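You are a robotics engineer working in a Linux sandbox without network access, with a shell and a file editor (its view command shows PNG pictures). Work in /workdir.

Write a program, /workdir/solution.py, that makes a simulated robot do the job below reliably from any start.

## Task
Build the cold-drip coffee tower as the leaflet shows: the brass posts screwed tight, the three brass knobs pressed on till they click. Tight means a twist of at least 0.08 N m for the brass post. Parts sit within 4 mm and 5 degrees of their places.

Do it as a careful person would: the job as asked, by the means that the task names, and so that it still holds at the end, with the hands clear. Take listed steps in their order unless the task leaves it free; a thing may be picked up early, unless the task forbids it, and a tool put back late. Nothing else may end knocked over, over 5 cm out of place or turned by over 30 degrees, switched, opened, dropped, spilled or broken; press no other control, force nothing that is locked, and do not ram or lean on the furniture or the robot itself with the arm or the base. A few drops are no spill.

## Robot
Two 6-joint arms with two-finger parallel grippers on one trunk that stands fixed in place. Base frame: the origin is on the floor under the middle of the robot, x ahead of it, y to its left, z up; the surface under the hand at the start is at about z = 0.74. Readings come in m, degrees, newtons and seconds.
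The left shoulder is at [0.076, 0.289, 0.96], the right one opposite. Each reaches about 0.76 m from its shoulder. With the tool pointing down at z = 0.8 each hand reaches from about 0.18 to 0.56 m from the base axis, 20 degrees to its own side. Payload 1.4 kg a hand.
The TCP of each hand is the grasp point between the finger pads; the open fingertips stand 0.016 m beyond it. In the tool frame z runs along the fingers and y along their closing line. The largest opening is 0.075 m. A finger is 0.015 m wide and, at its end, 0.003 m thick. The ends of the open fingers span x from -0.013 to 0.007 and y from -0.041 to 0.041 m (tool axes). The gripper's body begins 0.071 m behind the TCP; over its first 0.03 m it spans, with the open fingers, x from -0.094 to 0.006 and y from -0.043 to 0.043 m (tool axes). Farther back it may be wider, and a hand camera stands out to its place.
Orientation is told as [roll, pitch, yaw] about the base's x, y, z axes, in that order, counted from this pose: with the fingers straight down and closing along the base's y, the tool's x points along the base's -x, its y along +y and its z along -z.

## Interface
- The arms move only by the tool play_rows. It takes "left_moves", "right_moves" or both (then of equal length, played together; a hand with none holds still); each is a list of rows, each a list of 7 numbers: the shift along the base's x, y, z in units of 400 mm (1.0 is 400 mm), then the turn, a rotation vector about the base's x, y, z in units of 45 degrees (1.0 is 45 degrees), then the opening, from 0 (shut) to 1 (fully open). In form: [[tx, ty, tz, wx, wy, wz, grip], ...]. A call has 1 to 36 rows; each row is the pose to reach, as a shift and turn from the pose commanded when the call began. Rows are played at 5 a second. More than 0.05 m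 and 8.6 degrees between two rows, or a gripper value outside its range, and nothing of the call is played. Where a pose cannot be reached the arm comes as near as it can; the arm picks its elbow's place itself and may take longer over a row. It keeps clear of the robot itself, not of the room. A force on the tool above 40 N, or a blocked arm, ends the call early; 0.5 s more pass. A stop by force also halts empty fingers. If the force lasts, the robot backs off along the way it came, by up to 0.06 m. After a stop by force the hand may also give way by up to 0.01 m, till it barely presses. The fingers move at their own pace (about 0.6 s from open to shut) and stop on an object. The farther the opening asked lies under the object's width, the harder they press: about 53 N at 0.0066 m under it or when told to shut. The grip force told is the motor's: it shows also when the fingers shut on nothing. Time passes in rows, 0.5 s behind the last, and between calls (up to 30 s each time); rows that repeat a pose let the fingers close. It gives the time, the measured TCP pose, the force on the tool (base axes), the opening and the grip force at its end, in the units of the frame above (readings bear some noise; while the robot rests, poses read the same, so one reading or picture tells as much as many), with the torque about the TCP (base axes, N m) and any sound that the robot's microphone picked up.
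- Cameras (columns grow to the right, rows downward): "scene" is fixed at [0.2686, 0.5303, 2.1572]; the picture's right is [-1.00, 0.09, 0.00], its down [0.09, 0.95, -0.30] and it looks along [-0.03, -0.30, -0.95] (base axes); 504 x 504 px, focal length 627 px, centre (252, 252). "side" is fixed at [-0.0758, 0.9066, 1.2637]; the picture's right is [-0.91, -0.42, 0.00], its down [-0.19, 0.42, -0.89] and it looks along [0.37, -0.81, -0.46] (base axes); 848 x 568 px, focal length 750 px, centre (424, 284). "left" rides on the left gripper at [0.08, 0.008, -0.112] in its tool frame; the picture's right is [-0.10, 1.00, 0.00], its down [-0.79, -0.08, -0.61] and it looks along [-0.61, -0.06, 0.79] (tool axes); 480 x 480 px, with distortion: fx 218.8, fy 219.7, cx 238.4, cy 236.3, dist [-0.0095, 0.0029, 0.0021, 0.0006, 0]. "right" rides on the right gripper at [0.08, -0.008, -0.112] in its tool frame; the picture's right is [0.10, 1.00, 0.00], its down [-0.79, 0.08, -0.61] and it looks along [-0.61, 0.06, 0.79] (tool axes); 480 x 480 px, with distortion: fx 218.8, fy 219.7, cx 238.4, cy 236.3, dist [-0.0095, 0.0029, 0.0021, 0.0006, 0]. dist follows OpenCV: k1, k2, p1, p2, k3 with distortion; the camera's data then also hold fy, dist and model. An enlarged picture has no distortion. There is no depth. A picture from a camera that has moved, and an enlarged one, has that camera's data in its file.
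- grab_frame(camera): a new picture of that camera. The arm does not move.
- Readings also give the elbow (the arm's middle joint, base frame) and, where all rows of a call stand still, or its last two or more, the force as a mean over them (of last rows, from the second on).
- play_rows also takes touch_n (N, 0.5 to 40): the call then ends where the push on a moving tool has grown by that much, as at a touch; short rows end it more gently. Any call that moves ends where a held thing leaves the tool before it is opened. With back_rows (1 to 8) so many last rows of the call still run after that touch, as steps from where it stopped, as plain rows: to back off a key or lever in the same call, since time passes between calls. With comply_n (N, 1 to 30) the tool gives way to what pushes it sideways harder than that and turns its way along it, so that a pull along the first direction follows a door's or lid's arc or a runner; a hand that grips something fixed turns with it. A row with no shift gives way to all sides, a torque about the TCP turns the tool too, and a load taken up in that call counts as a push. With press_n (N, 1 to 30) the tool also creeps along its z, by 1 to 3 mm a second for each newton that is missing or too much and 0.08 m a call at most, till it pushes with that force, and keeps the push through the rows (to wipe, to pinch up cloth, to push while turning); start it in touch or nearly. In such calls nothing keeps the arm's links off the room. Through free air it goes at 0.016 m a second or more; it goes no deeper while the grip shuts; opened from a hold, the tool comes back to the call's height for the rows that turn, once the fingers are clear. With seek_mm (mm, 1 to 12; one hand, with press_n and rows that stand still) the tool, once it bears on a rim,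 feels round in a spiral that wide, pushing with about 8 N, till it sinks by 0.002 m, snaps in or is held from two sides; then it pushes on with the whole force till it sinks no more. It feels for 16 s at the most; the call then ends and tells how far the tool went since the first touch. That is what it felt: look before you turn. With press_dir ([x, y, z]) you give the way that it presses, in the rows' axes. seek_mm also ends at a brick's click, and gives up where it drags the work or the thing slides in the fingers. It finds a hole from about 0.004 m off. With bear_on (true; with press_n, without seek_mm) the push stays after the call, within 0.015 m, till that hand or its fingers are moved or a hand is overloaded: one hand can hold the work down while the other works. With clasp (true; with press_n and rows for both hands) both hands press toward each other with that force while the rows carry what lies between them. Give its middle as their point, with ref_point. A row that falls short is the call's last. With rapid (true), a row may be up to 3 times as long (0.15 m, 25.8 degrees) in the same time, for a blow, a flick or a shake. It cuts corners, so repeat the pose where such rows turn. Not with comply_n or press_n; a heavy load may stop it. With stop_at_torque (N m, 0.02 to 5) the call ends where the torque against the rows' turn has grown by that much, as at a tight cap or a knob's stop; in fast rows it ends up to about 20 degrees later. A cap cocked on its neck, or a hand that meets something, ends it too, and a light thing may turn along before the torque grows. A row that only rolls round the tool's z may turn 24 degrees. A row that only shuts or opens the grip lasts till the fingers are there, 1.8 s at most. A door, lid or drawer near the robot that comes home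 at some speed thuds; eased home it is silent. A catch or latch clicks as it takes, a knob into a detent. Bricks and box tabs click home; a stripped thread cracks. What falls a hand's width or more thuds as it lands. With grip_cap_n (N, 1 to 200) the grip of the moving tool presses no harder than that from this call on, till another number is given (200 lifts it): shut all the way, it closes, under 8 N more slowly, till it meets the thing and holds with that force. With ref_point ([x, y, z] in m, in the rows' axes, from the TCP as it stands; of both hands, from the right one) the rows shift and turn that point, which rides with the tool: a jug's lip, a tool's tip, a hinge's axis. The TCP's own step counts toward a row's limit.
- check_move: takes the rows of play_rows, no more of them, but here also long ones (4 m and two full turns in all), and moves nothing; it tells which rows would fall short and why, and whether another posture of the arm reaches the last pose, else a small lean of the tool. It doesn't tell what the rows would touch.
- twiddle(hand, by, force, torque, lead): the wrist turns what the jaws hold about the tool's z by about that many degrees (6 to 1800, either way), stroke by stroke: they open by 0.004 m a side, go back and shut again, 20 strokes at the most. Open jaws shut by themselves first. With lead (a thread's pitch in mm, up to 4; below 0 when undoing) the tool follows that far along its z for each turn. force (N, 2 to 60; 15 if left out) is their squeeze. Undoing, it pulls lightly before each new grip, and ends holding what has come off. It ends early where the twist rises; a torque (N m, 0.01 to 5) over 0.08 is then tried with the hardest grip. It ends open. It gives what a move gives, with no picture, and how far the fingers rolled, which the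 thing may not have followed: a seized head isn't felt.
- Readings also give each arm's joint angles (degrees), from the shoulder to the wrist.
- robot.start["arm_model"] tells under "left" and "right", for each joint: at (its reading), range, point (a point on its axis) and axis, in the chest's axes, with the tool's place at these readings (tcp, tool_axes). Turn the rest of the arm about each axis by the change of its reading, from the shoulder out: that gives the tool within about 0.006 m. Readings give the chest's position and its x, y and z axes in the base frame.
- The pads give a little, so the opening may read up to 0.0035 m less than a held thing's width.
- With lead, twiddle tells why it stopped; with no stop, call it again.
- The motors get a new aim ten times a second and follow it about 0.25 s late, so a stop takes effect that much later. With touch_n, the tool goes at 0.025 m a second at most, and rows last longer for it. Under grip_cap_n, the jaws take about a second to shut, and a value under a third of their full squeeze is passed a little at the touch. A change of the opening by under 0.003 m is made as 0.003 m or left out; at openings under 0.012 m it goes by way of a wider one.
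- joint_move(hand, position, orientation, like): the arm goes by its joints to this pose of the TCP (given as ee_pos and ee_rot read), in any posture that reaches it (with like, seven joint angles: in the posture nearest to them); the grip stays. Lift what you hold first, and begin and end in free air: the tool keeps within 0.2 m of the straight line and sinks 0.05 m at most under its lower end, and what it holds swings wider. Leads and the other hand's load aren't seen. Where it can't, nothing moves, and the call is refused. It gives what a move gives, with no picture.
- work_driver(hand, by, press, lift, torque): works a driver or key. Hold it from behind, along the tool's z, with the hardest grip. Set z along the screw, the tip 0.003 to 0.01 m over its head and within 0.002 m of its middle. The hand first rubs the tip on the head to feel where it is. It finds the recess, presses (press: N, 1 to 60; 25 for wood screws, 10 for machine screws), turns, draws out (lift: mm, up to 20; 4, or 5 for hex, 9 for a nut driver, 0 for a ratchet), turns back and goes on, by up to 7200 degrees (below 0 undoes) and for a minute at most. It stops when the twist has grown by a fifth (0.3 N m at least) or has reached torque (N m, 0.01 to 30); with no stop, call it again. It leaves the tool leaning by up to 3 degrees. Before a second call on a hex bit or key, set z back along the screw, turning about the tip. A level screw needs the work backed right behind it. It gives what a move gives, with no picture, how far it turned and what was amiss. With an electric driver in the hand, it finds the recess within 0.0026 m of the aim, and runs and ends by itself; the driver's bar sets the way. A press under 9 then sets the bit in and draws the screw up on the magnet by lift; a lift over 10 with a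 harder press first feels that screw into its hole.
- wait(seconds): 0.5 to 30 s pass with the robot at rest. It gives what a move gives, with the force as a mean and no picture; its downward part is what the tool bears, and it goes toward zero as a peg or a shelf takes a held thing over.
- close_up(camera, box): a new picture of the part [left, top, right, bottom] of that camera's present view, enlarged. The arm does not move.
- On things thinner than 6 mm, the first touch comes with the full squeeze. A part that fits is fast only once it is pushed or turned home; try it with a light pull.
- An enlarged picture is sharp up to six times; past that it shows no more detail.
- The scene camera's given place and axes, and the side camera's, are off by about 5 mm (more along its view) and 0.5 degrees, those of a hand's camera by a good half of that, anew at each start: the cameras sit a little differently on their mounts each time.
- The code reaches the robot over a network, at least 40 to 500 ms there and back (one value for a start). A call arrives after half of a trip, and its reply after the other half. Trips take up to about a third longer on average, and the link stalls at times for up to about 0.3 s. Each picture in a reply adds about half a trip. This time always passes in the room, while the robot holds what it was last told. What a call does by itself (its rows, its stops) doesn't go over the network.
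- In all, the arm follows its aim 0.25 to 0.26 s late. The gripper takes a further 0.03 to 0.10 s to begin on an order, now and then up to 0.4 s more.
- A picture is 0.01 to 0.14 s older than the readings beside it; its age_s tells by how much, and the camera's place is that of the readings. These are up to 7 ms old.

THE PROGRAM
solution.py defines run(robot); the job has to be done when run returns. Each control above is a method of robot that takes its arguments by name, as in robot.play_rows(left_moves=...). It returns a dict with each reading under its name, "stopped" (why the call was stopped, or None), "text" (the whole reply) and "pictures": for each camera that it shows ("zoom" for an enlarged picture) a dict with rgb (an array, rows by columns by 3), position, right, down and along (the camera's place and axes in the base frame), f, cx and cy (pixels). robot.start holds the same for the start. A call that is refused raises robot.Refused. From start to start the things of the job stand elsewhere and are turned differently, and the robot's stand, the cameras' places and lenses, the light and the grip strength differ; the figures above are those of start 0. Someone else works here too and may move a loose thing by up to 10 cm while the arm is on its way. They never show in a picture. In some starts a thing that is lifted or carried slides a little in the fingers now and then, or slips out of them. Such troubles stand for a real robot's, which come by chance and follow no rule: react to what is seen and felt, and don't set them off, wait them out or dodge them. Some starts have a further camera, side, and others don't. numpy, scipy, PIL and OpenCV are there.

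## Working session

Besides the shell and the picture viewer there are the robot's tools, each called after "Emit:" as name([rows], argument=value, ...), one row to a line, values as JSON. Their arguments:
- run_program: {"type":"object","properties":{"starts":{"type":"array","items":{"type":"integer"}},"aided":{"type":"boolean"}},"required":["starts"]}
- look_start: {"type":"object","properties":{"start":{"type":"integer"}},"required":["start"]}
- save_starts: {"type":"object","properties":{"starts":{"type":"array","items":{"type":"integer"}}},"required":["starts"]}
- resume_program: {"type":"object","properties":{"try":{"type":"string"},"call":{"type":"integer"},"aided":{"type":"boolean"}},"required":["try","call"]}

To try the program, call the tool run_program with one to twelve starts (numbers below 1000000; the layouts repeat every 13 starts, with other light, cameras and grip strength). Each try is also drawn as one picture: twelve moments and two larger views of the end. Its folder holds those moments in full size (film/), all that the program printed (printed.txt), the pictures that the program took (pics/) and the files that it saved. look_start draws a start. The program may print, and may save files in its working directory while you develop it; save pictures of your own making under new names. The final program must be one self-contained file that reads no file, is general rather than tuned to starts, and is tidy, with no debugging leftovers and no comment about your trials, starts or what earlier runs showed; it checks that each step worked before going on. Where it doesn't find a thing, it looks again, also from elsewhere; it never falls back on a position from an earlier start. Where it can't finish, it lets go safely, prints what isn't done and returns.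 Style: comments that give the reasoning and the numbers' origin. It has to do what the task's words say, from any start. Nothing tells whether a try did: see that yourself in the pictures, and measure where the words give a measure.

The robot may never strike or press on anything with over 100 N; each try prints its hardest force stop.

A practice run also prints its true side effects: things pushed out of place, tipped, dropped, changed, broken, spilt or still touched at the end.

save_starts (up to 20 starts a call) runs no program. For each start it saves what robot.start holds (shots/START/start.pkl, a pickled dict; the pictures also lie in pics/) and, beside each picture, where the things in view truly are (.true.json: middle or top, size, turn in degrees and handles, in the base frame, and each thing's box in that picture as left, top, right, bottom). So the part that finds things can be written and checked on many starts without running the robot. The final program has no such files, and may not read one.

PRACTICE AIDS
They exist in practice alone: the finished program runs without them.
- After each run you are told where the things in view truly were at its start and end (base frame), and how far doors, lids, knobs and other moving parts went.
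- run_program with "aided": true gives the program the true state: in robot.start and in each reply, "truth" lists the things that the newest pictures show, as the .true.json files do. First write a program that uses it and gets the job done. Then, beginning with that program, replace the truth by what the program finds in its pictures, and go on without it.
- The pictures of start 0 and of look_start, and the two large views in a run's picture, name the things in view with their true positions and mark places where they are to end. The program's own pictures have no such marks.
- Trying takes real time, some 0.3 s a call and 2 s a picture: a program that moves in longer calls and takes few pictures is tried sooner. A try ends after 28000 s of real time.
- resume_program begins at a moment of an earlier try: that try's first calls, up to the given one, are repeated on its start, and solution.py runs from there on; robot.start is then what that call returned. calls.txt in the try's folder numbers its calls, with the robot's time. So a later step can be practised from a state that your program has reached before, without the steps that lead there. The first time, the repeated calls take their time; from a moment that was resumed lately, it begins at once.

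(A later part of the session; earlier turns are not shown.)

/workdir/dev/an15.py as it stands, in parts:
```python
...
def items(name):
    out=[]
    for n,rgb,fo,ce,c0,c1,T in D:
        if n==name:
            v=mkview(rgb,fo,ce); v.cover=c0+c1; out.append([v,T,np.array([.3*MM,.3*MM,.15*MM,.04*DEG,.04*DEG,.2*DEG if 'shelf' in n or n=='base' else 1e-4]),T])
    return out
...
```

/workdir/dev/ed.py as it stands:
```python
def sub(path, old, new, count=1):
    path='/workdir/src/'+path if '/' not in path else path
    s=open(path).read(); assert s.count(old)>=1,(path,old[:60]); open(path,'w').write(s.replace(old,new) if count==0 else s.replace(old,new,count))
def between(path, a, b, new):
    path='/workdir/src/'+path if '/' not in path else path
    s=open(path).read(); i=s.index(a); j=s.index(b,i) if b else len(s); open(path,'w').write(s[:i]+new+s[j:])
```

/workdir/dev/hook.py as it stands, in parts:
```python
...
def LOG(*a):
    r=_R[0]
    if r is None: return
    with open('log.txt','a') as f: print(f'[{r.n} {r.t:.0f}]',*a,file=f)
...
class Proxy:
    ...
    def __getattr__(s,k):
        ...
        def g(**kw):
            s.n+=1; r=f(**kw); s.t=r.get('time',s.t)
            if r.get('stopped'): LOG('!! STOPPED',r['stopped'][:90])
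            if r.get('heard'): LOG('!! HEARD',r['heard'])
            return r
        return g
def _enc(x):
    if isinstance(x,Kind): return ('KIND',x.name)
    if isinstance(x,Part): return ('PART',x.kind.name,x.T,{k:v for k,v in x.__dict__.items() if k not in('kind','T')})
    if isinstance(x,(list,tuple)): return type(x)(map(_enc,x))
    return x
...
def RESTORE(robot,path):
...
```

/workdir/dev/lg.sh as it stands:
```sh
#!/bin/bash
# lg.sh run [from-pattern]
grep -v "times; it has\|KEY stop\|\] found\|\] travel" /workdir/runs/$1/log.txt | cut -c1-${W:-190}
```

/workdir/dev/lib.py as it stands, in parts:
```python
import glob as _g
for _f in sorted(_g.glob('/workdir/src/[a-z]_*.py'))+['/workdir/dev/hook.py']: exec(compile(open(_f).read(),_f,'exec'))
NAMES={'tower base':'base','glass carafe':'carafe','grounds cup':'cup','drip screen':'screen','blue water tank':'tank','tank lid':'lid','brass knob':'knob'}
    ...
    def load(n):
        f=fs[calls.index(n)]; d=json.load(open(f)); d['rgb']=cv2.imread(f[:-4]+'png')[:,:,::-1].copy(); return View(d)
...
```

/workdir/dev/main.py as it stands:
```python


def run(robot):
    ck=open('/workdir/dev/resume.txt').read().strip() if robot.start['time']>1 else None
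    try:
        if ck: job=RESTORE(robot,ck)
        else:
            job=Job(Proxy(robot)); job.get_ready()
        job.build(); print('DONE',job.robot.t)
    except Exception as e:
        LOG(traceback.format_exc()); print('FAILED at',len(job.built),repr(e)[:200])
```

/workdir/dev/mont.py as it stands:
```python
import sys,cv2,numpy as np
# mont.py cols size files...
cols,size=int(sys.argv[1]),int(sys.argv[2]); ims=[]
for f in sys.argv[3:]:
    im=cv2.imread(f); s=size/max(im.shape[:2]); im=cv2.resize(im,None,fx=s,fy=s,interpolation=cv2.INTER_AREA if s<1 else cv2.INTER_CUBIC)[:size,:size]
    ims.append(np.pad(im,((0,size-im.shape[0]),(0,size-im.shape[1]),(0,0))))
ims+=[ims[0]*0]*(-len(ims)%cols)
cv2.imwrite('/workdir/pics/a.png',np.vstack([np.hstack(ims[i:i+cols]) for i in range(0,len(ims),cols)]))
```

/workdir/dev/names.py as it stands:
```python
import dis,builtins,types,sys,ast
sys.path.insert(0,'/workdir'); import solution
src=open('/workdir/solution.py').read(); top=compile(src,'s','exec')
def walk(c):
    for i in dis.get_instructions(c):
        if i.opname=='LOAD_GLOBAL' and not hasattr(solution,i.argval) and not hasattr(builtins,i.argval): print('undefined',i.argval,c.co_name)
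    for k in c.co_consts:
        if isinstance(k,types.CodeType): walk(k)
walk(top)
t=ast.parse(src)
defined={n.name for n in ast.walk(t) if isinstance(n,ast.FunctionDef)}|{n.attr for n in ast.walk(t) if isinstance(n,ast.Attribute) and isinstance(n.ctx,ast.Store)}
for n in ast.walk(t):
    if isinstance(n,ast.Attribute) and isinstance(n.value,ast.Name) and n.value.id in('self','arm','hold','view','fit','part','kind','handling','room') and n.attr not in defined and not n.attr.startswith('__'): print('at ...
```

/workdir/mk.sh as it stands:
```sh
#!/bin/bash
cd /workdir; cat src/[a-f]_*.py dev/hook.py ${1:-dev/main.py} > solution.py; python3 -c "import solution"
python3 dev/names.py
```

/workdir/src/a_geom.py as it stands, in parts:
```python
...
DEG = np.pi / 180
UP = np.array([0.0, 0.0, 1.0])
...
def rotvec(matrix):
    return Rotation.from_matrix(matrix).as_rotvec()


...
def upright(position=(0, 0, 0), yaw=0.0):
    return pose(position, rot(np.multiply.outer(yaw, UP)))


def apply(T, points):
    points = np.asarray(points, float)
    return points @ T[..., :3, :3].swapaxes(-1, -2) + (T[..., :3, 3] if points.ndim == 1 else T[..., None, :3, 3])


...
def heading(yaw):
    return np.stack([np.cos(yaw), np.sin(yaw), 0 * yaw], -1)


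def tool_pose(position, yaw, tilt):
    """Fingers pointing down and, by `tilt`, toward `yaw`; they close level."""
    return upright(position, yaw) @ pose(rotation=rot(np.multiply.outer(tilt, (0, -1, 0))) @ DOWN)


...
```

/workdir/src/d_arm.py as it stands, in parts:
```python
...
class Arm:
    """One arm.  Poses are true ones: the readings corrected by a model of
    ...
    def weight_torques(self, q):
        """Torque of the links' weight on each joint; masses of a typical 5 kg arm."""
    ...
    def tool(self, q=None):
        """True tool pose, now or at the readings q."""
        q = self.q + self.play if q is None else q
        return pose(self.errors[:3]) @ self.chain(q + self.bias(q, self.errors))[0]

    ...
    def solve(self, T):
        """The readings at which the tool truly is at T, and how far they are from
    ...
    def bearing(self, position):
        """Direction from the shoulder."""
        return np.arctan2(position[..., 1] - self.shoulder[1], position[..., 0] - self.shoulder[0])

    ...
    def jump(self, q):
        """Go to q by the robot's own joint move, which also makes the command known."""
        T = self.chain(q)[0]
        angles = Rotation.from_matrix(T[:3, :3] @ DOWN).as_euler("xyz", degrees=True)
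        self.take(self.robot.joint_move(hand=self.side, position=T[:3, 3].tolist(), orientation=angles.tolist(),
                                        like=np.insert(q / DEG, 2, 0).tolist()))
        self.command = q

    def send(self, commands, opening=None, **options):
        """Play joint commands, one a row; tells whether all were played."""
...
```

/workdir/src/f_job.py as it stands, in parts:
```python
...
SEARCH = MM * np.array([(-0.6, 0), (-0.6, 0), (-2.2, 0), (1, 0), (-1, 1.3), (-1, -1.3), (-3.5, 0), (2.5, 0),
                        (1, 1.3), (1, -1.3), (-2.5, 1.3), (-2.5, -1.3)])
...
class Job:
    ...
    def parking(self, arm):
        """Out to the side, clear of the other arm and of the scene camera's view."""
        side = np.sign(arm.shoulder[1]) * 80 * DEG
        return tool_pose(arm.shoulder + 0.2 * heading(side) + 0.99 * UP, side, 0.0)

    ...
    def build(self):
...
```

View /workdir/pics/a.png

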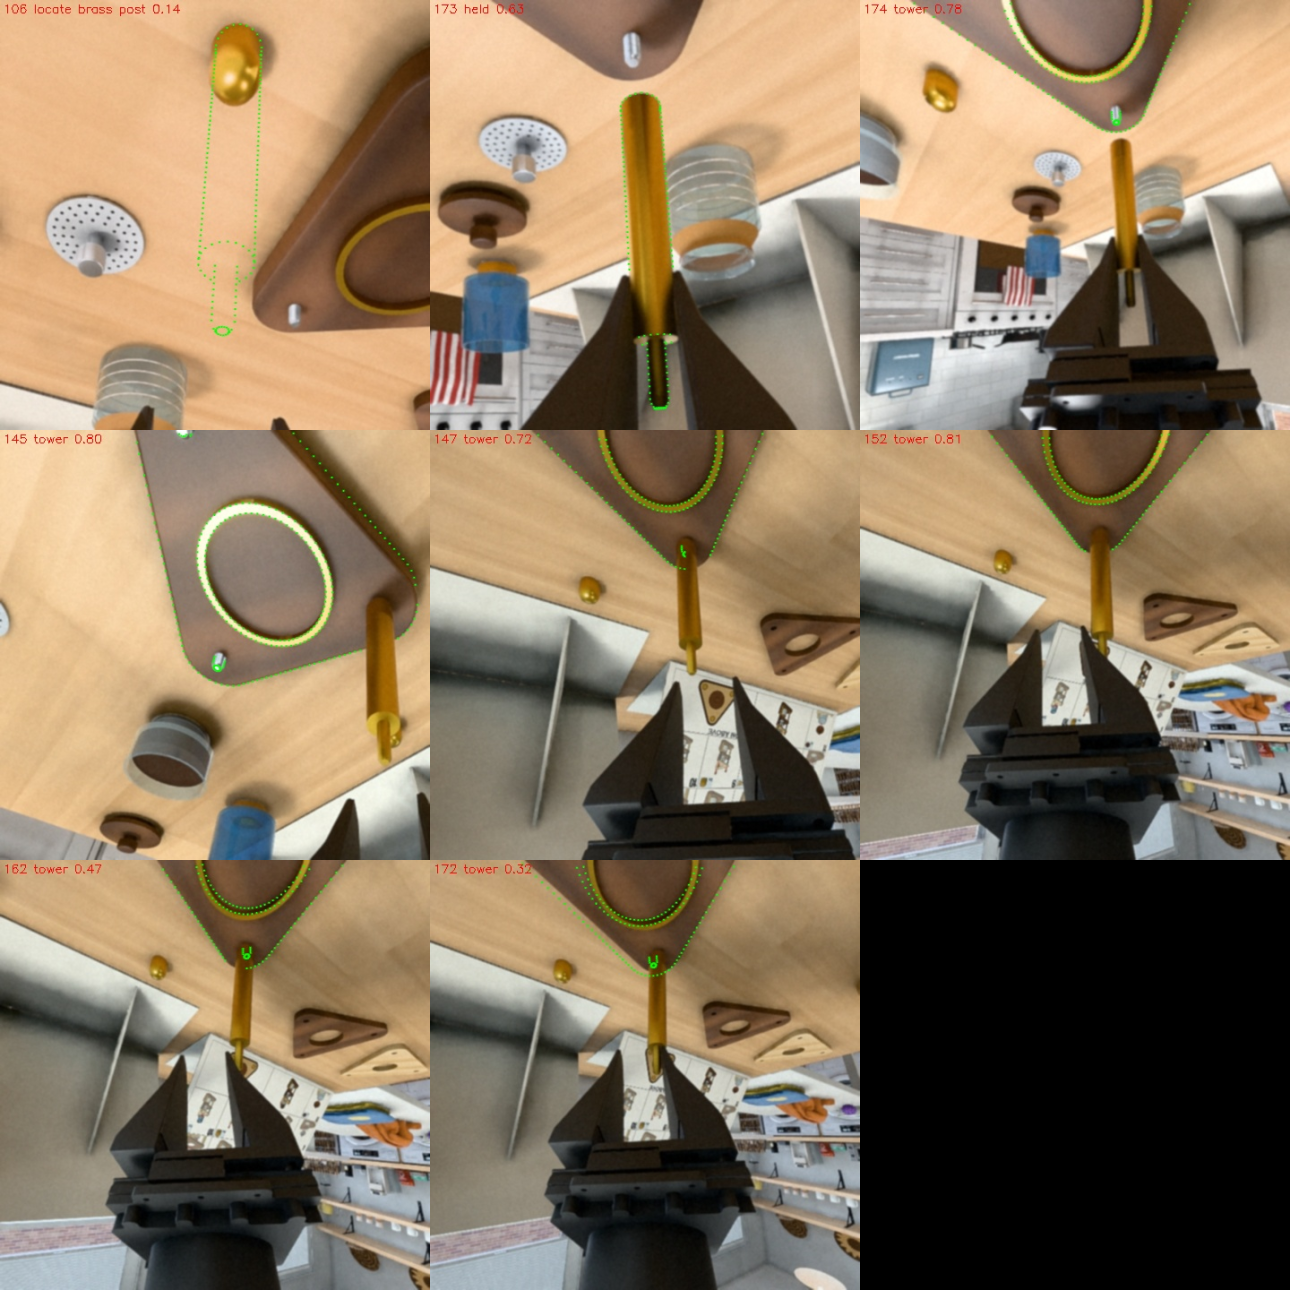

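```bash
cd /workdir; sed -n 172,192p runs/017_start47/calls.txt | cut -c1-250; ls runs/017_start47/; grep travel runs/017_start4[781]/log.txt | tail -n 100 | awk '{ if ($NF+0<25) print }' | cut -c14-150 | tail -20
```

```text
172 265.9 s play_rows
173 266.0 s close_up
174 266.3 s close_up
175 267.4 s play_rows
176 268.2 s play_rows
177 269.1 s play_rows
178 269.9 s play_rows
179 270.7 s play_rows
180 271.5 s play_rows
181 272.4 s play_rows
182 273.9 s play_rows
183 275.1 s play_rows
184 275.9 s play_rows
185 276.0 s close_up
186 276.3 s close_up
187 277.3 s play_rows
188 278.7 s play_rows
189 279.7 s play_rows
190 280.6 s play_rows
191 280.6 s close_up
192 280.9 s close_up
calls.txt
cams.pkl
cams161.pkl
ck01_104.pkl
ck01_161.pkl
dbg
film
film.png
first.pkl
log.txt
pics
printed.txt
solution.py
t47/log.txt:[138 213] travel right [ 313.77 -418.23 1090.  ] gap 30.0 slack 13.641738001018826
t47/log.txt:[147 216] travel right [ 289.36 -139.3  1090.  ] gap 30.0 slack 13.454338974761367
t47/log.txt:[160 221] travel right [  94.73 -496.86  990.  ] gap 30.0 slack 7.396189088096598
t47/log.txt:[168 257] travel left [538.45 -52.04 902.05] gap 30.0 slack 21.975075850955097
t48/log.txt:[13 21] travel left [518.81  12.87 883.47] gap 30.0 slack 7.100876065721402
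t48/log.txt:[15 26] travel left [469.68 -57.56 883.47] gap 30.0 slack 4.2370517737158595
t48/log.txt:[21 44] travel left [496.79 -26.24 871.28] gap 30.0 slack 12.994446934961625
t48/log.txt:[25 54] travel left [ 94.73 496.96 990.  ] gap 30.0 slack 10.184890825460755
t48/log.txt:[26 63] travel right [499.07 -55.24 887.29] gap 30.0 slack 22.095968520073036
t48/log.txt:[29 70] travel right [502.48 -36.65 879.27] gap 30.0 slack 10.341682818214815
t48/log.txt:[31 75] travel right [520.78 -64.68 879.25] gap 30.0 slack 9.129485482341757
t48/log.txt:[39 96] travel right [495.42 -24.03 876.76] gap 30.0 slack 13.193452870655001
t48/log.txt:[41 102] travel right [527.14 -76.77 876.76] gap 30.0 slack 12.518306408635418
t48/log.txt:[45 116] travel right [  94.73 -496.96  990.  ] gap 30.0 slack 10.54458983278679
t48/log.txt:[54 123] travel left [ 313.77  418.33 1090.  ] gap 30.0 slack 16.04857338345028
t48/log.txt:[63 129] travel left [ 289.36  139.4  1090.  ] gap 30.0 slack 16.133398186781612
t48/log.txt:[76 136] travel left [ 94.73 496.96 990.  ] gap 30.0 slack 10.184890825460755
t48/log.txt:[77 146] travel right [ 313.77 -418.33 1090.  ] gap 30.0 slack 16.32242892709519
t48/log.txt:[86 150] travel right [ 289.36 -139.4  1090.  ] gap 30.0 slack 16.45094116630482
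t48/log.txt:[99 157] travel right [  94.73 -496.96  990.  ] gap 30.0 slack 10.54458983278679
```

```bash
cd /workdir; python3 - <<'E'
exec(open('dev/ed.py').read())
sub('/workdir/dev/hook.py',"            return r\n        return g","""            if k in('play_rows','joint_move'):
                with open('rec.pkl','ab') as o: pickle.dump((s.n,k,kw,{a:b for a,b in r.items() if a not in('pictures','text')}),o)
            return r
        return g""")
sub('/workdir/dev/hook.py',"def _enc(x):","""_take=Arm.take
def _take2(self,reply):
    cmd=getattr(self,'_cmd',None); _take(self,reply)
    if _R[0] is not None and cmd is not None:
        with open('joints.pkl','ab') as o: pickle.dump((_R[0].n,self.side,cmd,self.q.copy(),self.play.copy()),o)
Arm.take=_take2
_send=Arm.send
def _send2(self,commands,*a,**k):
    self._cmd=np.array(commands)[-1]; return _send(self,commands,*a,**k)
Arm.send=_send2
def _enc(x):""")
E
cat > dev/m_dip.py <<'E'


def run(robot):
    job=RESTORE(robot,'/workdir/runs/017_start47/ck01_161.pkl')
    global SEARCH; SEARCH=SEARCH[:3]
    low=Job.lower
    def lower(self,goal,aside):
        r=low(self,goal,aside); self.aim(self._seat); return r
    aim=Job.aim
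    def aim2(self,seat):
        self._seat=seat; g=aim(self,seat); a=self.held.arm; f=self.held.H[:3,3]
        LOG('   SEEN',(apply(a.tool(),f)-apply(g,f))@upright(yaw=a.bearing(g[:3,3]))[:3,:3]*1e3,'lean',rotvec((a.tool()@inv(g))[:3,:3])/DEG); return g
    Job.lower=lower; Job.aim=aim2
    try: job.build()
    except Exception as e: LOG(traceback.format_exc())
E
./mk.sh dev/m_dip.py
```

```text
attr? fit any 974
```

Emit:
resume_program(try="017_start47", call=161)

```text
start 47: the program ran to its end; ended at 285 s after 57 calls; force stops 0; side effects: tower low0 is still touched; picture: runs/018_start47/film.png
truly, at the start (base frame, m): tower base middle [0.481, -0.019, 0.754], turned 4.0 degrees; black post middle [0.413, 0.307, 0.799], turned -81.0 degrees; black post middle [0.421, 0.255, 0.799], turned -81.0 degrees; black post middle [0.43, 0.204, 0.799], turned -81.0 degrees; dark shelf middle [0.609, 0.153, 0.745], turned -69.0 degrees; pale shelf middle [0.617, 0.375, 0.745], turned -116.0 degrees; glass carafe middle [0.652, -0.103, 0.774], turned -76.0 degrees; grounds cup middle [0.419, -0.228, 0.764], turned 70.0 degrees; drip screen middle [0.557, -0.163, 0.75], turned 172.0 degrees; blue water tank middle [0.641, -0.33, 0.779], turned -12.0 degrees; tank lid middle [0.575, -0.238, 0.755], turned -174.0 degrees; brass post middle [0.469, 0.315, 0.81], turned -81.0 degrees; brass knob middle [0.417, 0.133, 0.75], turned 173.0 degrees; brass post middle [0.477, 0.264, 0.81], turned -81.0 degrees; brass knob middle [0.452, -0.141, 0.75], turned -157.0 degrees; brass post middle [0.485, 0.213, 0.81], turned -81.0 degrees
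truly, at the end (base frame, m): tower base middle [0.481, -0.019, 0.754], turned 4.0 degrees; black post middle [0.413, 0.307, 0.799], turned -81.0 degrees; black post middle [0.421, 0.255, 0.799], turned -81.0 degrees; black post middle [0.43, 0.204, 0.799], turned -81.0 degrees; dark shelf middle [0.609, 0.153, 0.745], turned -69.0 degrees; pale shelf middle [0.617, 0.375, 0.745], turned -116.0 degrees; glass carafe middle [0.652, -0.103, 0.774], turned -76.0 degrees; grounds cup middle [0.419, -0.228, 0.764], turned 70.0 degrees; drip screen middle [0.557, -0.163, 0.75], turned 172.0 degrees; blue water tank middle [0.641, -0.33, 0.779], turned -12.0 degrees; tank lid middle [0.575, -0.238, 0.755], turned -174.0 degrees; brass post middle [0.538, -0.063, 0.829], turned -117.0 degrees; brass knob middle [0.417, 0.133, 0.75], turned 173.0 degrees; brass post middle [0.477, 0.264, 0.81], turned -81.0 degrees; brass knob middle [0.452, -0.141, 0.75], turned -157.0 degrees; brass post middle [0.485, 0.213, 0.81], turned -81.0 degrees
```

```bash
cd /workdir; dev/lg.sh 018_start47 | grep "SEEN\|settle\|down" | cut -c1-150; cat > dev/jl.py <<'E'
exec(open('/workdir/dev/lib.py').read())
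def recs(run,name='joints'):
    out=[]
    with open(f'/workdir/runs/{run}/{name}.pkl','rb') as f:
        while True:
            try: out.append(pickle.load(f))
            except EOFError: return out
if __name__=='__main__' and len(sys.argv)>2:
    R={r[0]:r for r in recs(sys.argv[1],'rec')}; last=None
    for n,side,cmd,q,play in recs(sys.argv[1]):
        if int(sys.argv[2])<=n<=int(sys.argv[3]): print(n,'q',q/DEG,'dq',(q-last)/DEG if last is not None else '','lag',(cmd-q)/DEG,'F',R[n][3][side+'_wrist_force'])
        last=q
E
python3 dev/jl.py 018_start47 172 200
```

```text
[166 239]   settle 0.35862939621202033
[175 252]    SEEN [ 4.59  1.45 27.68] lean [-0.69 -1.32 -0.06]
[184 260]   settle 2.2 land [ 1.15 -0.02 11.  ] dip [ 2.82 -0.04 11.63]
[185 261]    down [ 7.27  0.88 13.04] F [-7.4  6.3 -1.9] M [-0.05  0.02  0.02] w 14.0 g 57
[187 261]    SEEN [ 7.49  0.96 12.67] lean [-0.36 -0.67  0.21]
[190 262]    SEEN [ 3.17  0.83 12.49] lean [-0.01 -0.17  0.22]
[199 271]   settle 2.4 land [ 0.33 -0.06 11.  ] dip [ 1.7  -0.08 10.43]
[200 272]    down [ 6.36  0.54 11.17] F [ 6.1 -4.4  0. ] M [0.1  0.02 0.07] w 14.0 g 57
[202 272]    SEEN [ 6.63  0.11 11.31] lean [-0.46 -0.53  0.12]
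[205 274]    SEEN [ 3.74  0.38 17.39] lean [-0.28 -0.46  0.02]
[214 282]   settle 2.5 land [-0.35 -0.07 11.  ] dip [ 1.86 -0.08 12.51]
[215 283]    down [ 4.57 -0.09 13.63] F [0.5 0.6 0.5] M [ 0.03  0.07 -0.02] w 14.0 g 57
[217 283]    SEEN [ 4.28  0.08 14.44] lean [-0.36 -0.42 -0.06]
173 q [37.09 54.27 56.28 32.24 90.9   2.8 ] dq [  0.05   0.01   9.65 -10.05   0.01  -0.4 ] lag [ 0.27  0.98 -0.28 -0.71  0.06 -0.24] F [-3.3, 2.3, 0.3]
176 q [37.05 55.11 56.21 32.21 90.99  3.7 ] dq [-0.04  0.84 -0.06 -0.03  0.08  0.9 ] lag [ 0.    0.76 -0.76 -0.72 -0.03  0.32] F [-5.5, 4.3, -0.3]
177 q [36.98 55.1  56.21 32.22 90.91  3.7 ] dq [-0.07 -0.01 -0.    0.   -0.08 -0.01] lag [ 0.07  0.66 -0.56 -0.87  0.08  0.01] F [-3.3, 2.0, 0.1]
178 q [36.91 55.09 56.19 32.   90.9   3.7 ] dq [-0.07 -0.01 -0.02 -0.22 -0.01  0.  ] lag [ 0.07  0.86 -0.54 -0.64  0.01  0.01] F [1.7, -1.7, 0.8]
179 q [36.92 55.14 56.41 31.79 90.89  3.6 ] dq [ 0.01  0.04  0.21 -0.21 -0.   -0.1 ] lag [-0.01  1.01 -0.77  0.    0.    0.11] F [1.3, -0.6, 1.1]
180 q [36.86 55.39 56.37 31.83 90.91  3.6 ] dq [-0.06  0.25 -0.03  0.04  0.02 -0.  ] lag [ 0.06  0.86 -0.53 -0.21 -0.02  0.52] F [-1.7, 1.2, 0.1]
181 q [36.82 55.31 56.48 31.58 90.9   4.  ] dq [-0.04 -0.08  0.11 -0.25 -0.02  0.4 ] lag [ 0.04 -0.5   0.17 -0.61  0.02  0.22] F [8.0, -5.2, -0.4]
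182 q [36.78 55.35 56.6  31.58 90.81  3.6 ] dq [-0.04  0.04  0.11 -0.   -0.09 -0.4 ] lag [ 0.04 -0.61  0.31 -0.87  0.09 -0.1 ] F [4.4, -3.7, 0.3]
183 q [36.84 55.35 56.8  31.37 90.89  4.  ] dq [ 0.06  0.    0.2  -0.2   0.08  0.4 ] lag [-0.06 -0.58  0.09 -0.66 -0.09  0.33] F [4.5, -3.2, -0.3]
184 q [36.84 55.79 56.76 31.07 90.89  4.  ] dq [ 0.    0.44 -0.03 -0.31 -0.    0.  ] lag [-0.    0.85 -0.52 -0.52 -0.    0.01] F [-3.4, 1.7, 0.5]
185 q [37.08 56.86 54.5  32.06 90.8   3.1 ] dq [ 0.25  1.07 -2.27  1.   -0.08 -0.9 ] lag [ 0.15  0.25 -0.52 -0.23 -0.4  -0.48] F [-7.4, 6.3, -1.9]
188 q [36.98 56.27 55.12 32.49 90.7   3.1 ] dq [-0.1  -0.6   0.63  0.43 -0.1  -0.  ] lag [ 0.14 -1.73  0.29  0.13 -0.27 -0.13] F [6.4, -3.9, -2.4]
191 q [37.   56.31 55.08 32.67 90.9   3.4 ] dq [ 0.01  0.04 -0.05  0.18  0.2   0.3 ] lag [ 0.01 -1.35 -0.84  0.32 -0.06  0.53] F [2.1, -1.3, -2.7]
192 q [37.   56.35 55.01 32.98 90.9   3.7 ] dq [-0.    0.05 -0.07  0.31  0.    0.3 ] lag [ 0.   -1.52 -0.49 -0.09 -0.    0.38] F [-0.2, 0.9, -3.1]
193 q [36.94 56.35 54.9  33.07 90.79  3.6 ] dq [-0.05  0.   -0.11  0.08 -0.11 -0.1 ] lag [ 0.05 -1.69 -0.44 -0.24  0.11  0.1 ] F [-0.9, 0.4, -2.9]
194 q [36.85 56.22 54.59 33.28 90.71  3.7 ] dq [-0.09 -0.13 -0.3   0.21 -0.07  0.09] lag [ 0.09 -1.7  -0.25 -0.36  0.07  0.38] F [0.3, 0.8, -2.2]
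195 q [36.8  56.25 54.47 33.54 90.7   3.4 ] dq [-0.06  0.03 -0.13  0.26 -0.01 -0.3 ] lag [ 0.06 -0.61 -0.43 -0.35  0.01 -0.15] F [-2.9, 2.0, -1.4]
196 q [36.82 56.23 54.46 33.54 90.79  3.8 ] dq [ 0.02 -0.02 -0.01 -0.    0.09  0.4 ] lag [-0.02 -0.55 -0.55 -0.21 -0.1   0.31] F [-1.9, 0.4, -1.6]
197 q [36.87 56.26 54.47 33.54 90.81  3.7 ] dq [ 0.05  0.03  0.01  0.    0.02 -0.1 ] lag [-0.05 -0.61  0.11 -0.84 -0.02  0.11] F [-7.0, 4.9, -1.9]
198 q [36.94 56.28 54.   33.86 90.79  3.8 ] dq [ 0.07  0.02 -0.47  0.32 -0.02  0.11] lag [-0.07 -0.59 -0.08 -0.54  0.02 -0.1 ] F [0.6, -0.1, -1.5]
199 q [36.91 57.1  53.8  33.7  90.8   3.8 ] dq [-0.03  0.82 -0.2  -0.16  0.01 -0.  ] lag [ 0.03  0.66 -0.35 -0.64 -0.01  0.01] F [-2.8, 2.0, 0.1]
200 q [36.94 56.52 55.31 31.5  90.59  3.1 ] dq [ 0.03 -0.58  1.51 -2.2  -0.21 -0.7 ] lag [ 0.03 -1.25  0.69 -1.2  -0.37 -0.52] F [6.1, -4.4, 0.0]
```

```bash
cd /workdir; cat > dev/m_fric.py <<'E'


def run(robot):
    job=Job(Proxy(robot)); rng=np.random.default_rng(1); out=[]
    for arm in job.arms: arm.jump(arm.solve(job.parking(arm))[0])
    for arm in job.arms:
        side=np.sign(arm.shoulder[1]); n=0
        while n<22:
            r=rng.uniform(.17,.66); b=side*rng.uniform(45,75)*DEG*(1 if r>.4 else rng.uniform(-.3,1)); tilt=rng.uniform(-15,50)*DEG
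            T=tool_pose(arm.shoulder+r*heading(b)+rng.uniform(.93,1.05)*UP,b+rng.uniform(-70,70)*DEG,tilt)
            q,slack=arm.solve(T)
            if slack<6*DEG or T[0,3]>.42: continue
            n+=1
            if not arm.send(list(np.linspace(arm.q,q,2+int(abs(q-arm.q).max()/(6*DEG)))[1:])): break
            for way in (1,-1,1,-1):
                sg=way*np.array([1,1,-1,1,1,1]) if n%2 else way*np.ones(6)
                q0=arm.q; c=q+sg*rng.uniform(1.5,2.5,6)*DEG
                arm.send(list(np.linspace(arm.command,c,4)[1:]))
                out.append((arm.side,q0,c,arm.q,arm.weight_torques(arm.q)))
        arm.jump(arm.solve(job.parking(arm))[0])
    pickle.dump(out,open('fric.pkl','wb'))
E
./mk.sh dev/m_fric.py; for r in 44 46 50; do grep -B3 -A8 "!! LOST\|!! STOP" runs/017_start$r/log.txt | grep -v "travel\|found" | cut -c1-160; done; grep -A30 "PICK screen" runs/017_start39/log.txt | grep -v "found" | cut -c1-160 | head -40; grep "found knob\|found brass" runs/017_start{51,47}/log.txt | cut -c14-140 | head -40
```

```text
attr? fit any 974
[488 754] PICK dark shelf right cost 0.73 tilt 38 tip 2 [613.1  21.2 740. ]
[490 762] locate dark shelf 0.19 [ 7.27 -9.82  6.49 -0.03 -0.02  1.43]
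[490 762] !! LOST the dark shelf is not where it was
[380 658] PICK carafe right cost 1.20 tilt 30 tip 33 [515.91 -99.83 740.  ]
[382 666] locate carafe 0.07 [18.84 -7.45  1.81 -0.01  0.01 -0.  ]
[382 666] !! LOST the carafe is not where it was
[652 1208]   push 17 [-2.75 -3.04 -7.25] F [ 0.8  0.7 11.9] M [ 0.07 -0.07  0.01] w 16.4 g 53
[653 1209]   push 19 [-2.69 -2.96 -8.23] F [ 2.1  1.6 16.5] M [ 0.13 -0.06  0.01] w 16.4 g 53
[654 1211]   push 22 [ -3.63  -4.07 -10.91] F [ 0.9  0.6 17.7] M [ 0.11 -0.07  0.04] w 16.4 g 53
[655 1212] !! STOPPED stopped in row 2 (right hand): the arm was blocked; the commanded pose is now the measured
[655 1212] !! HEARD snap
[661 1218]   tower 0.67 [ 0.16  0.56 -0.67 -0.06 -0.09 -0.01] close 0.64 [-0.1   0.16  0.08]
[661 1218] INSPECT knob 0.56 [-0.24 -0.12  0.39 -0.04 -0.08  0.  ]
[661 1218] ==== checkpoint 15
[661 1218] PICK tank right cost 0.91 tilt 45 tip 52 [ 539.39 -214.22  740.  ]
[663 1227] locate tank 0.53 [-2.91  1.93 -3.6  -0.21  0.19  0.  ]
[666 1231]   settle 0.5290982673776299
[494 835] PICK screen right cost 1.08 tilt 8 tip 7 [185.57  57.94 740.  ]
[494 835] travel right [184.85  57.34 793.31] gap 30.0 slack 27.831114482568314
[496 842] locate screen 0.6 [-3.42  6.78  2.68  0.04  0.02 -0.  ]
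[506 851]   settle 15.963973322046272
[507 852]   gripped F [ 0.8  2.3 -1.5] M [ 0.    0.01 -0.01] w 0.0 g 40
[507 852] !! LOST the fingers did not get the screen
[507 852] ==== checkpoint 07
[507 852] PICK screen right cost 1.09 tilt 8 tip 7 [182.16  64.72 740.  ]
[507 852] travel right [181.44  64.12 793.31] gap 30.0 slack 27.021664861872647
[509 855] locate screen 0.55 [ 2.07 -1.49  3.43  0.04  0.01 -0.  ]
[519 865]   settle 203.4501403013713
[520 866]   gripped F [-1.1  0.7 -2.4] M [ 0.04 -0.02 -0.01] w 0.0 g 41
[520 866] !! LOST the fingers did not get the screen
[520 866] ==== checkpoint 07
[520 866] PICK screen right cost 1.08 tilt 8 tip 7 [184.23  63.23 740.  ]
[520 866] travel right [183.51  62.63 793.31] gap 30.0 slack 27.079285993221063
[522 867] locate screen 0.0 [-0. -0.  0. -0.  0. -0.]
[522 867] !! LOST the screen is not where it was
[522 867] travel right [  94.83 -496.96  990.  ] gap 30.0 slack 8.224098684989961
[531 868] travel right [  94.83 -496.96  990.  ] gap 30.0 slack 8.224098684989961
[533 876] travel left [ 313.87  418.33 1090.  ] gap 30.0 slack 16.215948413716266
[542 879] travel right [  94.83 -496.96  990.  ] gap 30.0 slack 8.224098684989961
[543 882] travel left [ 289.46  139.4  1090.  ] gap 30.0 slack 16.32406272956414
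[556 886] travel left [ 94.83 496.96 990.  ] gap 30.0 slack 9.85467502846058
[557 894] travel right [ 313.87 -418.33 1090.  ] gap 15.0 slack 14.836171715888552
[566 895] travel right [ 289.46 -139.4  1090.  ] gap 15.0 slack 14.509666961707643
[579 900] travel right [  94.83 -496.96  990.  ] gap 30.0 slack 8.224098684989961
[581 907] ==== checkpoint 07
[581 907] PICK screen right cost 1.08 tilt 8 tip 7 [183.39  63.13 740.  ]
[581 907] travel right [182.67  62.52 793.31] gap 30.0 slack 27.176538237562195
[585 928] locate screen 0.0 [-0.  0.  0. -0. -0. -0.]
[585 928] !! LOST the screen is not where it was
[585 928] travel right [  94.83 -496.96  990.  ] gap 30.0 slack 8.224098684989961
[586 929] !! STOPPED stopped in row 5 (right hand): the force on the tool passed its limit at 46 N (the reading
[586 929] Traceback (most recent call last):
  File "solution.py", line 1618, in build
    self.fit_part(kind, max(places, key=lambda at: apply(self.base, at)[0]))
    ~~~~~~~~~~~~~^^^^^^^^^^^^^^^^^^^^^^^^^^^^^^^^^^^^^^^^^^^^^^^^^^^^^^^^^^^
  File "solution.py", line 1591, in fit_part
    while (spot := self.pick(part, seat)) is not None:
t51/log.txt:[10 4] found brass post [369.99  91.26 754.  ] [(0.66, False)]
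t51/log.txt:[10 4] found brass post [378.37 194.97 754.  ] [(0.64, False)]
t51/log.txt:[10 4] found knob [ 522.37 -324.22  740.  ] [(0.64, False)]
t51/log.txt:[10 4] found brass post [374.17 143.05 754.  ] [(0.63, False)]
t51/log.txt:[10 4] found knob [ 594.   -106.88  740.  ] [(0.4, False)]
t51/log.txt:[105 176] found brass post [373.89  90.76 754.  ] [(0.76, True)]
t51/log.txt:[105 176] found brass post [378.1  142.11 754.  ] [(0.75, True)]
t51/log.txt:[105 176] found brass post [377.2 197.1 754. ] [(0.73, True)]
t51/log.txt:[105 176] found knob [ 587.5 -106.5  740. ] [(0.65, True)]
t51/log.txt:[105 176] found knob [ 522.38 -324.16  740.  ] [(0.64, False)]
t47/log.txt:[10 3] found brass post [475.94 318.38 754.  ] [(0.71, False)]
t47/log.txt:[10 3] found brass post [492.44 216.64 754.  ] [(0.69, False)]
t47/log.txt:[10 3] found brass post [ 462.62 -135.11  754.  ] [(0.66, False)]
t47/log.txt:[10 3] found knob [ 381.54 -336.59  740.  ] [(0.64, False)]
t47/log.txt:[10 3] found knob [425.28 137.54 740.  ] [(0.54, False)]
t47/log.txt:[104 162] found brass post [475.95 318.36 754.  ] [(0.71, False)]
t47/log.txt:[104 162] found brass post [492.44 216.64 754.  ] [(0.69, False)]
t47/log.txt:[104 162] found knob [425.02 137.49 740.  ] [(0.68, True)]
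t47/log.txt:[104 162] found brass post [ 462.68 -135.13  754.  ] [(0.66, False)]
t47/log.txt:[104 162] found knob [ 381.53 -336.58  740.  ] [(0.64, False)]
t47/log.txt:[104 162] found knob [568.98 286.77 740.  ] [(0.43, True)]
t47/log.txt:[161 229] found brass post [475.94 318.37 754.  ] [(0.71, False)]
t47/log.txt:[161 229] found brass post [492.46 216.62 754.  ] [(0.69, False)]
t47/log.txt:[161 229] found knob [424.94 137.6  740.  ] [(0.66, True)]
t47/log.txt:[161 229] found knob [ 461.19 -133.63  740.  ] [(0.65, True)]
t47/log.txt:[161 229] found knob [ 381.54 -336.58  740.  ] [(0.64, False)]
t47/log.txt:[161 229] found brass post [484.43 258.53 754.  ] [(0.51, False)]
```

Emit:
run_program(starts=[47,48,4])

```text
start 47: the program ran to its end; ended at 371 s after 224 calls; force stops 0; side effects: none; picture: runs/019_start47/film.png
truly, at the start (base frame, m): tower base middle [0.481, -0.019, 0.754], turned 4.0 degrees; black post middle [0.413, 0.307, 0.799], turned -81.0 degrees; black post middle [0.421, 0.255, 0.799], turned -81.0 degrees; black post middle [0.43, 0.204, 0.799], turned -81.0 degrees; dark shelf middle [0.609, 0.153, 0.745], turned -69.0 degrees; pale shelf middle [0.617, 0.375, 0.745], turned -116.0 degrees; glass carafe middle [0.652, -0.103, 0.774], turned -76.0 degrees; grounds cup middle [0.419, -0.228, 0.764], turned 70.0 degrees; drip screen middle [0.557, -0.163, 0.75], turned 172.0 degrees; blue water tank middle [0.641, -0.33, 0.779], turned -12.0 degrees; tank lid middle [0.575, -0.238, 0.755], turned -174.0 degrees; brass post middle [0.469, 0.315, 0.81], turned -81.0 degrees; brass knob middle [0.417, 0.133, 0.75], turned 173.0 degrees; brass post middle [0.477, 0.264, 0.81], turned -81.0 degrees; brass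 knob middle [0.452, -0.141, 0.75], turned -157.0 degrees; brass post middle [0.485, 0.213, 0.81], turned -81.0 degrees
truly, at the end (base frame, m): tower base middle [0.481, -0.019, 0.754], turned 4.0 degrees; black post middle [0.413, 0.307, 0.799], turned -81.0 degrees; black post middle [0.421, 0.255, 0.799], turned -81.0 degrees; black post middle [0.43, 0.204, 0.799], turned -81.0 degrees; dark shelf middle [0.609, 0.153, 0.745], turned -69.0 degrees; pale shelf middle [0.617, 0.375, 0.745], turned -116.0 degrees; glass carafe middle [0.652, -0.103, 0.774], turned -76.0 degrees; grounds cup middle [0.419, -0.228, 0.764], turned 70.0 degrees; drip screen middle [0.557, -0.163, 0.75], turned 172.0 degrees; blue water tank middle [0.641, -0.33, 0.779], turned -12.0 degrees; tank lid middle [0.575, -0.238, 0.755], turned -174.0 degrees; brass post middle [0.469, 0.315, 0.81], turned -81.0 degrees; brass knob middle [0.417, 0.133, 0.75], turned 173.0 degrees; brass post middle [0.477, 0.264, 0.81], turned -81.0 degrees; brass knob middle [0.452, -0.141, 0.75], turned -157.0 degrees; brass post middle [0.485, 0.213, 0.81], turned -81.0 degrees

start 48: the program ran to its end; ended at 403 s after 224 calls; force stops 0; side effects: none; picture: runs/019_start48/film.png
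truly, at the start (base frame, m): tower base middle [0.537, -0.046, 0.754], turned -98.0 degrees; black post middle [0.401, 0.305, 0.799], turned -93.0 degrees; black post middle [0.398, 0.253, 0.799], turned -93.0 degrees; black post middle [0.396, 0.202, 0.799], turned -93.0 degrees; dark shelf middle [0.572, 0.171, 0.745], turned -91.0 degrees; pale shelf middle [0.566, 0.345, 0.745], turned -89.0 degrees; glass carafe middle [0.602, -0.221, 0.774], turned -48.0 degrees; grounds cup middle [0.417, -0.239, 0.764], turned -151.0 degrees; drip screen middle [0.401, -0.047, 0.75], turned -3.0 degrees; blue water tank middle [0.574, -0.31, 0.779], turned 8.0 degrees; tank lid middle [0.482, -0.399, 0.755], turned 36.0 degrees; brass post middle [0.456, 0.303, 0.81], turned -93.0 degrees; brass knob middle [0.648, -0.014, 0.75], turned 124.0 degrees; brass post middle [0.454, 0.251, 0.81], turned -93.0 degrees; brass knob middle [0.374, 0.011, 0.75], turned 115.0 degrees; brass post middle [0.452, 0.199, 0.81], turned -93.0 degrees
truly, at the end (base frame, m): tower base middle [0.537, -0.046, 0.754], turned -98.0 degrees; black post middle [0.401, 0.305, 0.799], turned -93.0 degrees; black post middle [0.398, 0.253, 0.799], turned -93.0 degrees; black post middle [0.396, 0.202, 0.799], turned -93.0 degrees; dark shelf middle [0.572, 0.171, 0.745], turned -91.0 degrees; pale shelf middle [0.566, 0.345, 0.745], turned -89.0 degrees; glass carafe middle [0.602, -0.221, 0.774], turned -48.0 degrees; grounds cup middle [0.417, -0.239, 0.764], turned -151.0 degrees; drip screen middle [0.401, -0.047, 0.75], turned -3.0 degrees; blue water tank middle [0.574, -0.31, 0.779], turned 8.0 degrees; tank lid middle [0.482, -0.399, 0.755], turned 36.0 degrees; brass post middle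 [0.456, 0.303, 0.81], turned -93.0 degrees; brass knob middle [0.648, -0.014, 0.75], turned 124.0 degrees; brass post middle [0.454, 0.251, 0.81], turned -93.0 degrees; brass knob middle [0.374, 0.011, 0.75], turned 115.0 degrees; brass post middle [0.452, 0.199, 0.81], turned -93.0 degrees

start 4: the program ran to its end; ended at 380 s after 224 calls; force stops 0; side effects: none; picture: runs/019_start4/film.png
truly, at the start (base frame, m): tower base middle [0.41, -0.037, 0.754], turned 9.0 degrees; black post middle [0.385, 0.211, 0.799], turned -113.0 degrees; black post middle [0.365, 0.163, 0.799], turned -113.0 degrees; black post middle [0.345, 0.115, 0.799], turned -113.0 degrees; dark shelf middle [0.605, 0.134, 0.745], turned -74.0 degrees; pale shelf middle [0.598, 0.325, 0.745], turned 95.0 degrees; glass carafe middle [0.579, -0.439, 0.774], turned 22.0 degrees; grounds cup middle [0.484, -0.19, 0.764], turned -79.0 degrees; drip screen middle [0.612, -0.166, 0.75], turned 146.0 degrees; blue water tank middle [0.544, -0.289, 0.779], turned -135.0 degrees; tank lid middle [0.425, -0.291, 0.755], turned -19.0 degrees; brass post middle [0.437, 0.189, 0.81], turned -113.0 degrees; brass knob middle [0.586, -0.027, 0.75], turned 61.0 degrees; brass post middle [0.417, 0.141, 0.81], turned -113.0 degrees; brass knob middle [0.452, -0.436, 0.75], turned 18.0 degrees; brass post middle [0.397, 0.093, 0.81], turned -113.0 degrees
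truly, at the end (base frame, m): tower base middle [0.41, -0.037, 0.754], turned 9.0 degrees; black post middle [0.385, 0.211, 0.799], turned -113.0 degrees; black post middle [0.365, 0.163, 0.799], turned -113.0 degrees; black post middle [0.345, 0.115, 0.799], turned -113.0 degrees; dark shelf middle [0.605, 0.134, 0.745], turned -74.0 degrees; pale shelf middle [0.598, 0.325, 0.745], turned 95.0 degrees; glass carafe middle [0.579, -0.439, 0.774], turned 22.0 degrees; grounds cup middle [0.484, -0.19, 0.764], turned -79.0 degrees; drip screen middle [0.612, -0.166, 0.75], turned 146.0 degrees; blue water tank middle [0.544, -0.289, 0.779], turned -135.0 degrees; tank lid middle [0.425, -0.291, 0.755], turned -19.0 degrees; brass post middle [0.437, 0.189, 0.81], turned -113.0 degrees; brass knob middle [0.586, -0.027, 0.75], turned 61.0 degrees; brass post middle [0.417, 0.141, 0.81], turned -113.0 degrees; brass knob middle [0.452, -0.436, 0.75], turned 18.0 degrees; brass post middle [0.397, 0.093, 0.81], turned -113.0 degrees
```

```bash
cd /workdir; cat > dev/an32.py <<'E'
exec(open('dev/lib.py').read())
ALL=[]
for r in (47,48,4):
    D=pickle.load(open(f'runs/019_start{r}/fric.pkl','rb'))
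    for side in ('left','right'):
        d=[x for x in D if x[0]==side]
        q0,c,q,tau=(np.array([x[k] for x in d]) for k in (1,2,3,4))
        s=np.sign(q-q0); ok=abs(q-q0)>.3*DEG; lag=(c-q)/DEG; row=[]
        for j in range(6):
            m=ok[:,j]; A=np.c_[s[m,j],s[m,j]*abs(tau[m,j]),np.ones(m.sum()),tau[m,j]]
            if j==0: A=A[:,[0,2]]
            x,*_=np.linalg.lstsq(A,lag[m,j],rcond=None); row.append(f'J{j+1} {x} sd {np.std(A@x-lag[m,j]):.2f}')
        ALL.append((s,tau,lag,ok)); print(r,side); print('   '+'\n   '.join(row))
s,tau,lag,ok=(np.vstack(x) for x in zip(*ALL)); print('tau range',tau.min(0),tau.max(0))
for j in range(6):
    m=ok[:,j]; A=np.c_[s[m,j],s[m,j]*abs(tau[m,j]),np.ones(m.sum()),tau[m,j]]
    x,*_=np.linalg.lstsq(A,lag[m,j],rcond=None); print(j+1,x.round(3).tolist(),np.std(A@x-lag[m,j]))
E
python3 dev/an32.py; python3 dev/mont.py 3 430 runs/017_start44/dbg/0490.jpg runs/017_start46/dbg/0382.jpg runs/017_start39/dbg/0496.jpg runs/017_start39/dbg/0509.jpg runs/017_start39/film/*0[89]*.png  runs/017_start51/pics/000_scene.png; ls runs/017_start39/film
```

```text
47 left
   J1 [0.32 0.03] sd 0.14
   J2 [ 0.27  0.06 -0.18  0.01] sd 0.20
   J3 [ 0.76 -0.03 -1.15  0.21] sd 0.33
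   J4 [ 0.43  0.19 -0.14 -0.06] sd 0.23
   J5 [ 0.46  0.16 -0.01 -0.2 ] sd 0.17
   J6 [     0.36 -24260.2       0.01 -25234.05] sd 0.17
47 right
   J1 [0.31 0.05] sd 0.13
   J2 [ 0.32  0.05  0.02 -0.01] sd 0.20
   J3 [ 0.69 -0.03 -1.09  0.17] sd 0.37
   J4 [ 0.36  0.19  0.03 -0.04] sd 0.26
   J5 [ 0.36  0.51 -0.05 -0.29] sd 0.14
   J6 [    0.41 -1612.52     0.05 -5559.25] sd 0.14
48 left
   J1 [0.31 0.01] sd 0.11
   J2 [ 0.2   0.07  0.04 -0.01] sd 0.19
   J3 [ 0.74 -0.02 -0.87  0.15] sd 0.28
   J4 [ 0.42  0.29  0.01 -0.12] sd 0.24
   J5 [ 0.38  0.2  -0.04 -0.15] sd 0.14
   J6 [    0.44 -5254.58    -0.   -1646.68] sd 0.14
48 right
   J1 [ 0.26 -0.03] sd 0.10
   J2 [ 0.3   0.06 -0.04  0.  ] sd 0.19
   J3 [ 0.36  0.04  0.88 -0.18] sd 0.27
   J4 [0.37 0.19 0.03 0.04] sd 0.21
   J5 [ 0.37  0.36 -0.07 -0.29] sd 0.15
   J6 [   0.33 1056.42   -0.03 1810.76] sd 0.15
4 left
   J1 [0.35 0.06] sd 0.20
   J2 [ 0.24  0.06 -0.03 -0.  ] sd 0.26
   J3 [-0.49  0.2  -0.17  0.03] sd 0.43
   J4 [ 0.28  0.3  -0.05  0.01] sd 0.26
   J5 [ 0.47  0.42 -0.01 -0.22] sd 0.17
   J6 [    0.42  4934.3      0.07 -4210.31] sd 0.22
4 right
   J1 [0.29 0.03] sd 0.14
   J2 [ 0.23  0.06  0.14 -0.04] sd 0.28
   J3 [ 0.73 -0.04 -0.15  0.02] sd 0.43
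   J4 [ 0.38  0.21  0.01 -0.02] sd 0.32
   J5 [ 0.33  0.5  -0.03 -0.26] sd 0.16
   J6 [    0.35 29351.63     0.02 -3283.29] sd 0.18
tau range [ 0.    0.69  4.59 -0.33 -0.43 -0.  ] [ 0.   11.81  6.45  1.4   0.47  0.  ]
1 [0.306, 0.0, 0.025, 0.0] 0.14669386729673825
2 [0.259, 0.06, -0.012, -0.008] 0.23284734719471797
3 [0.54, 0.006, -0.297, 0.045] 0.3695419756155252
4 [0.381, 0.216, -0.033, -0.008] 0.2724634183232292
5 [0.391, 0.389, -0.034, -0.221] 0.1640629765618752
6 [0.382, 264.624, 0.019, -1930.781] 0.17986052612151607
00_0s.png
01_35s.png
02_82s.png
03_117s.png
04_152s.png
05_216s.png
06_303s.png
07_376s.png
08_473s.png
09_597s.png
10_827s.png
11_929s.png
```

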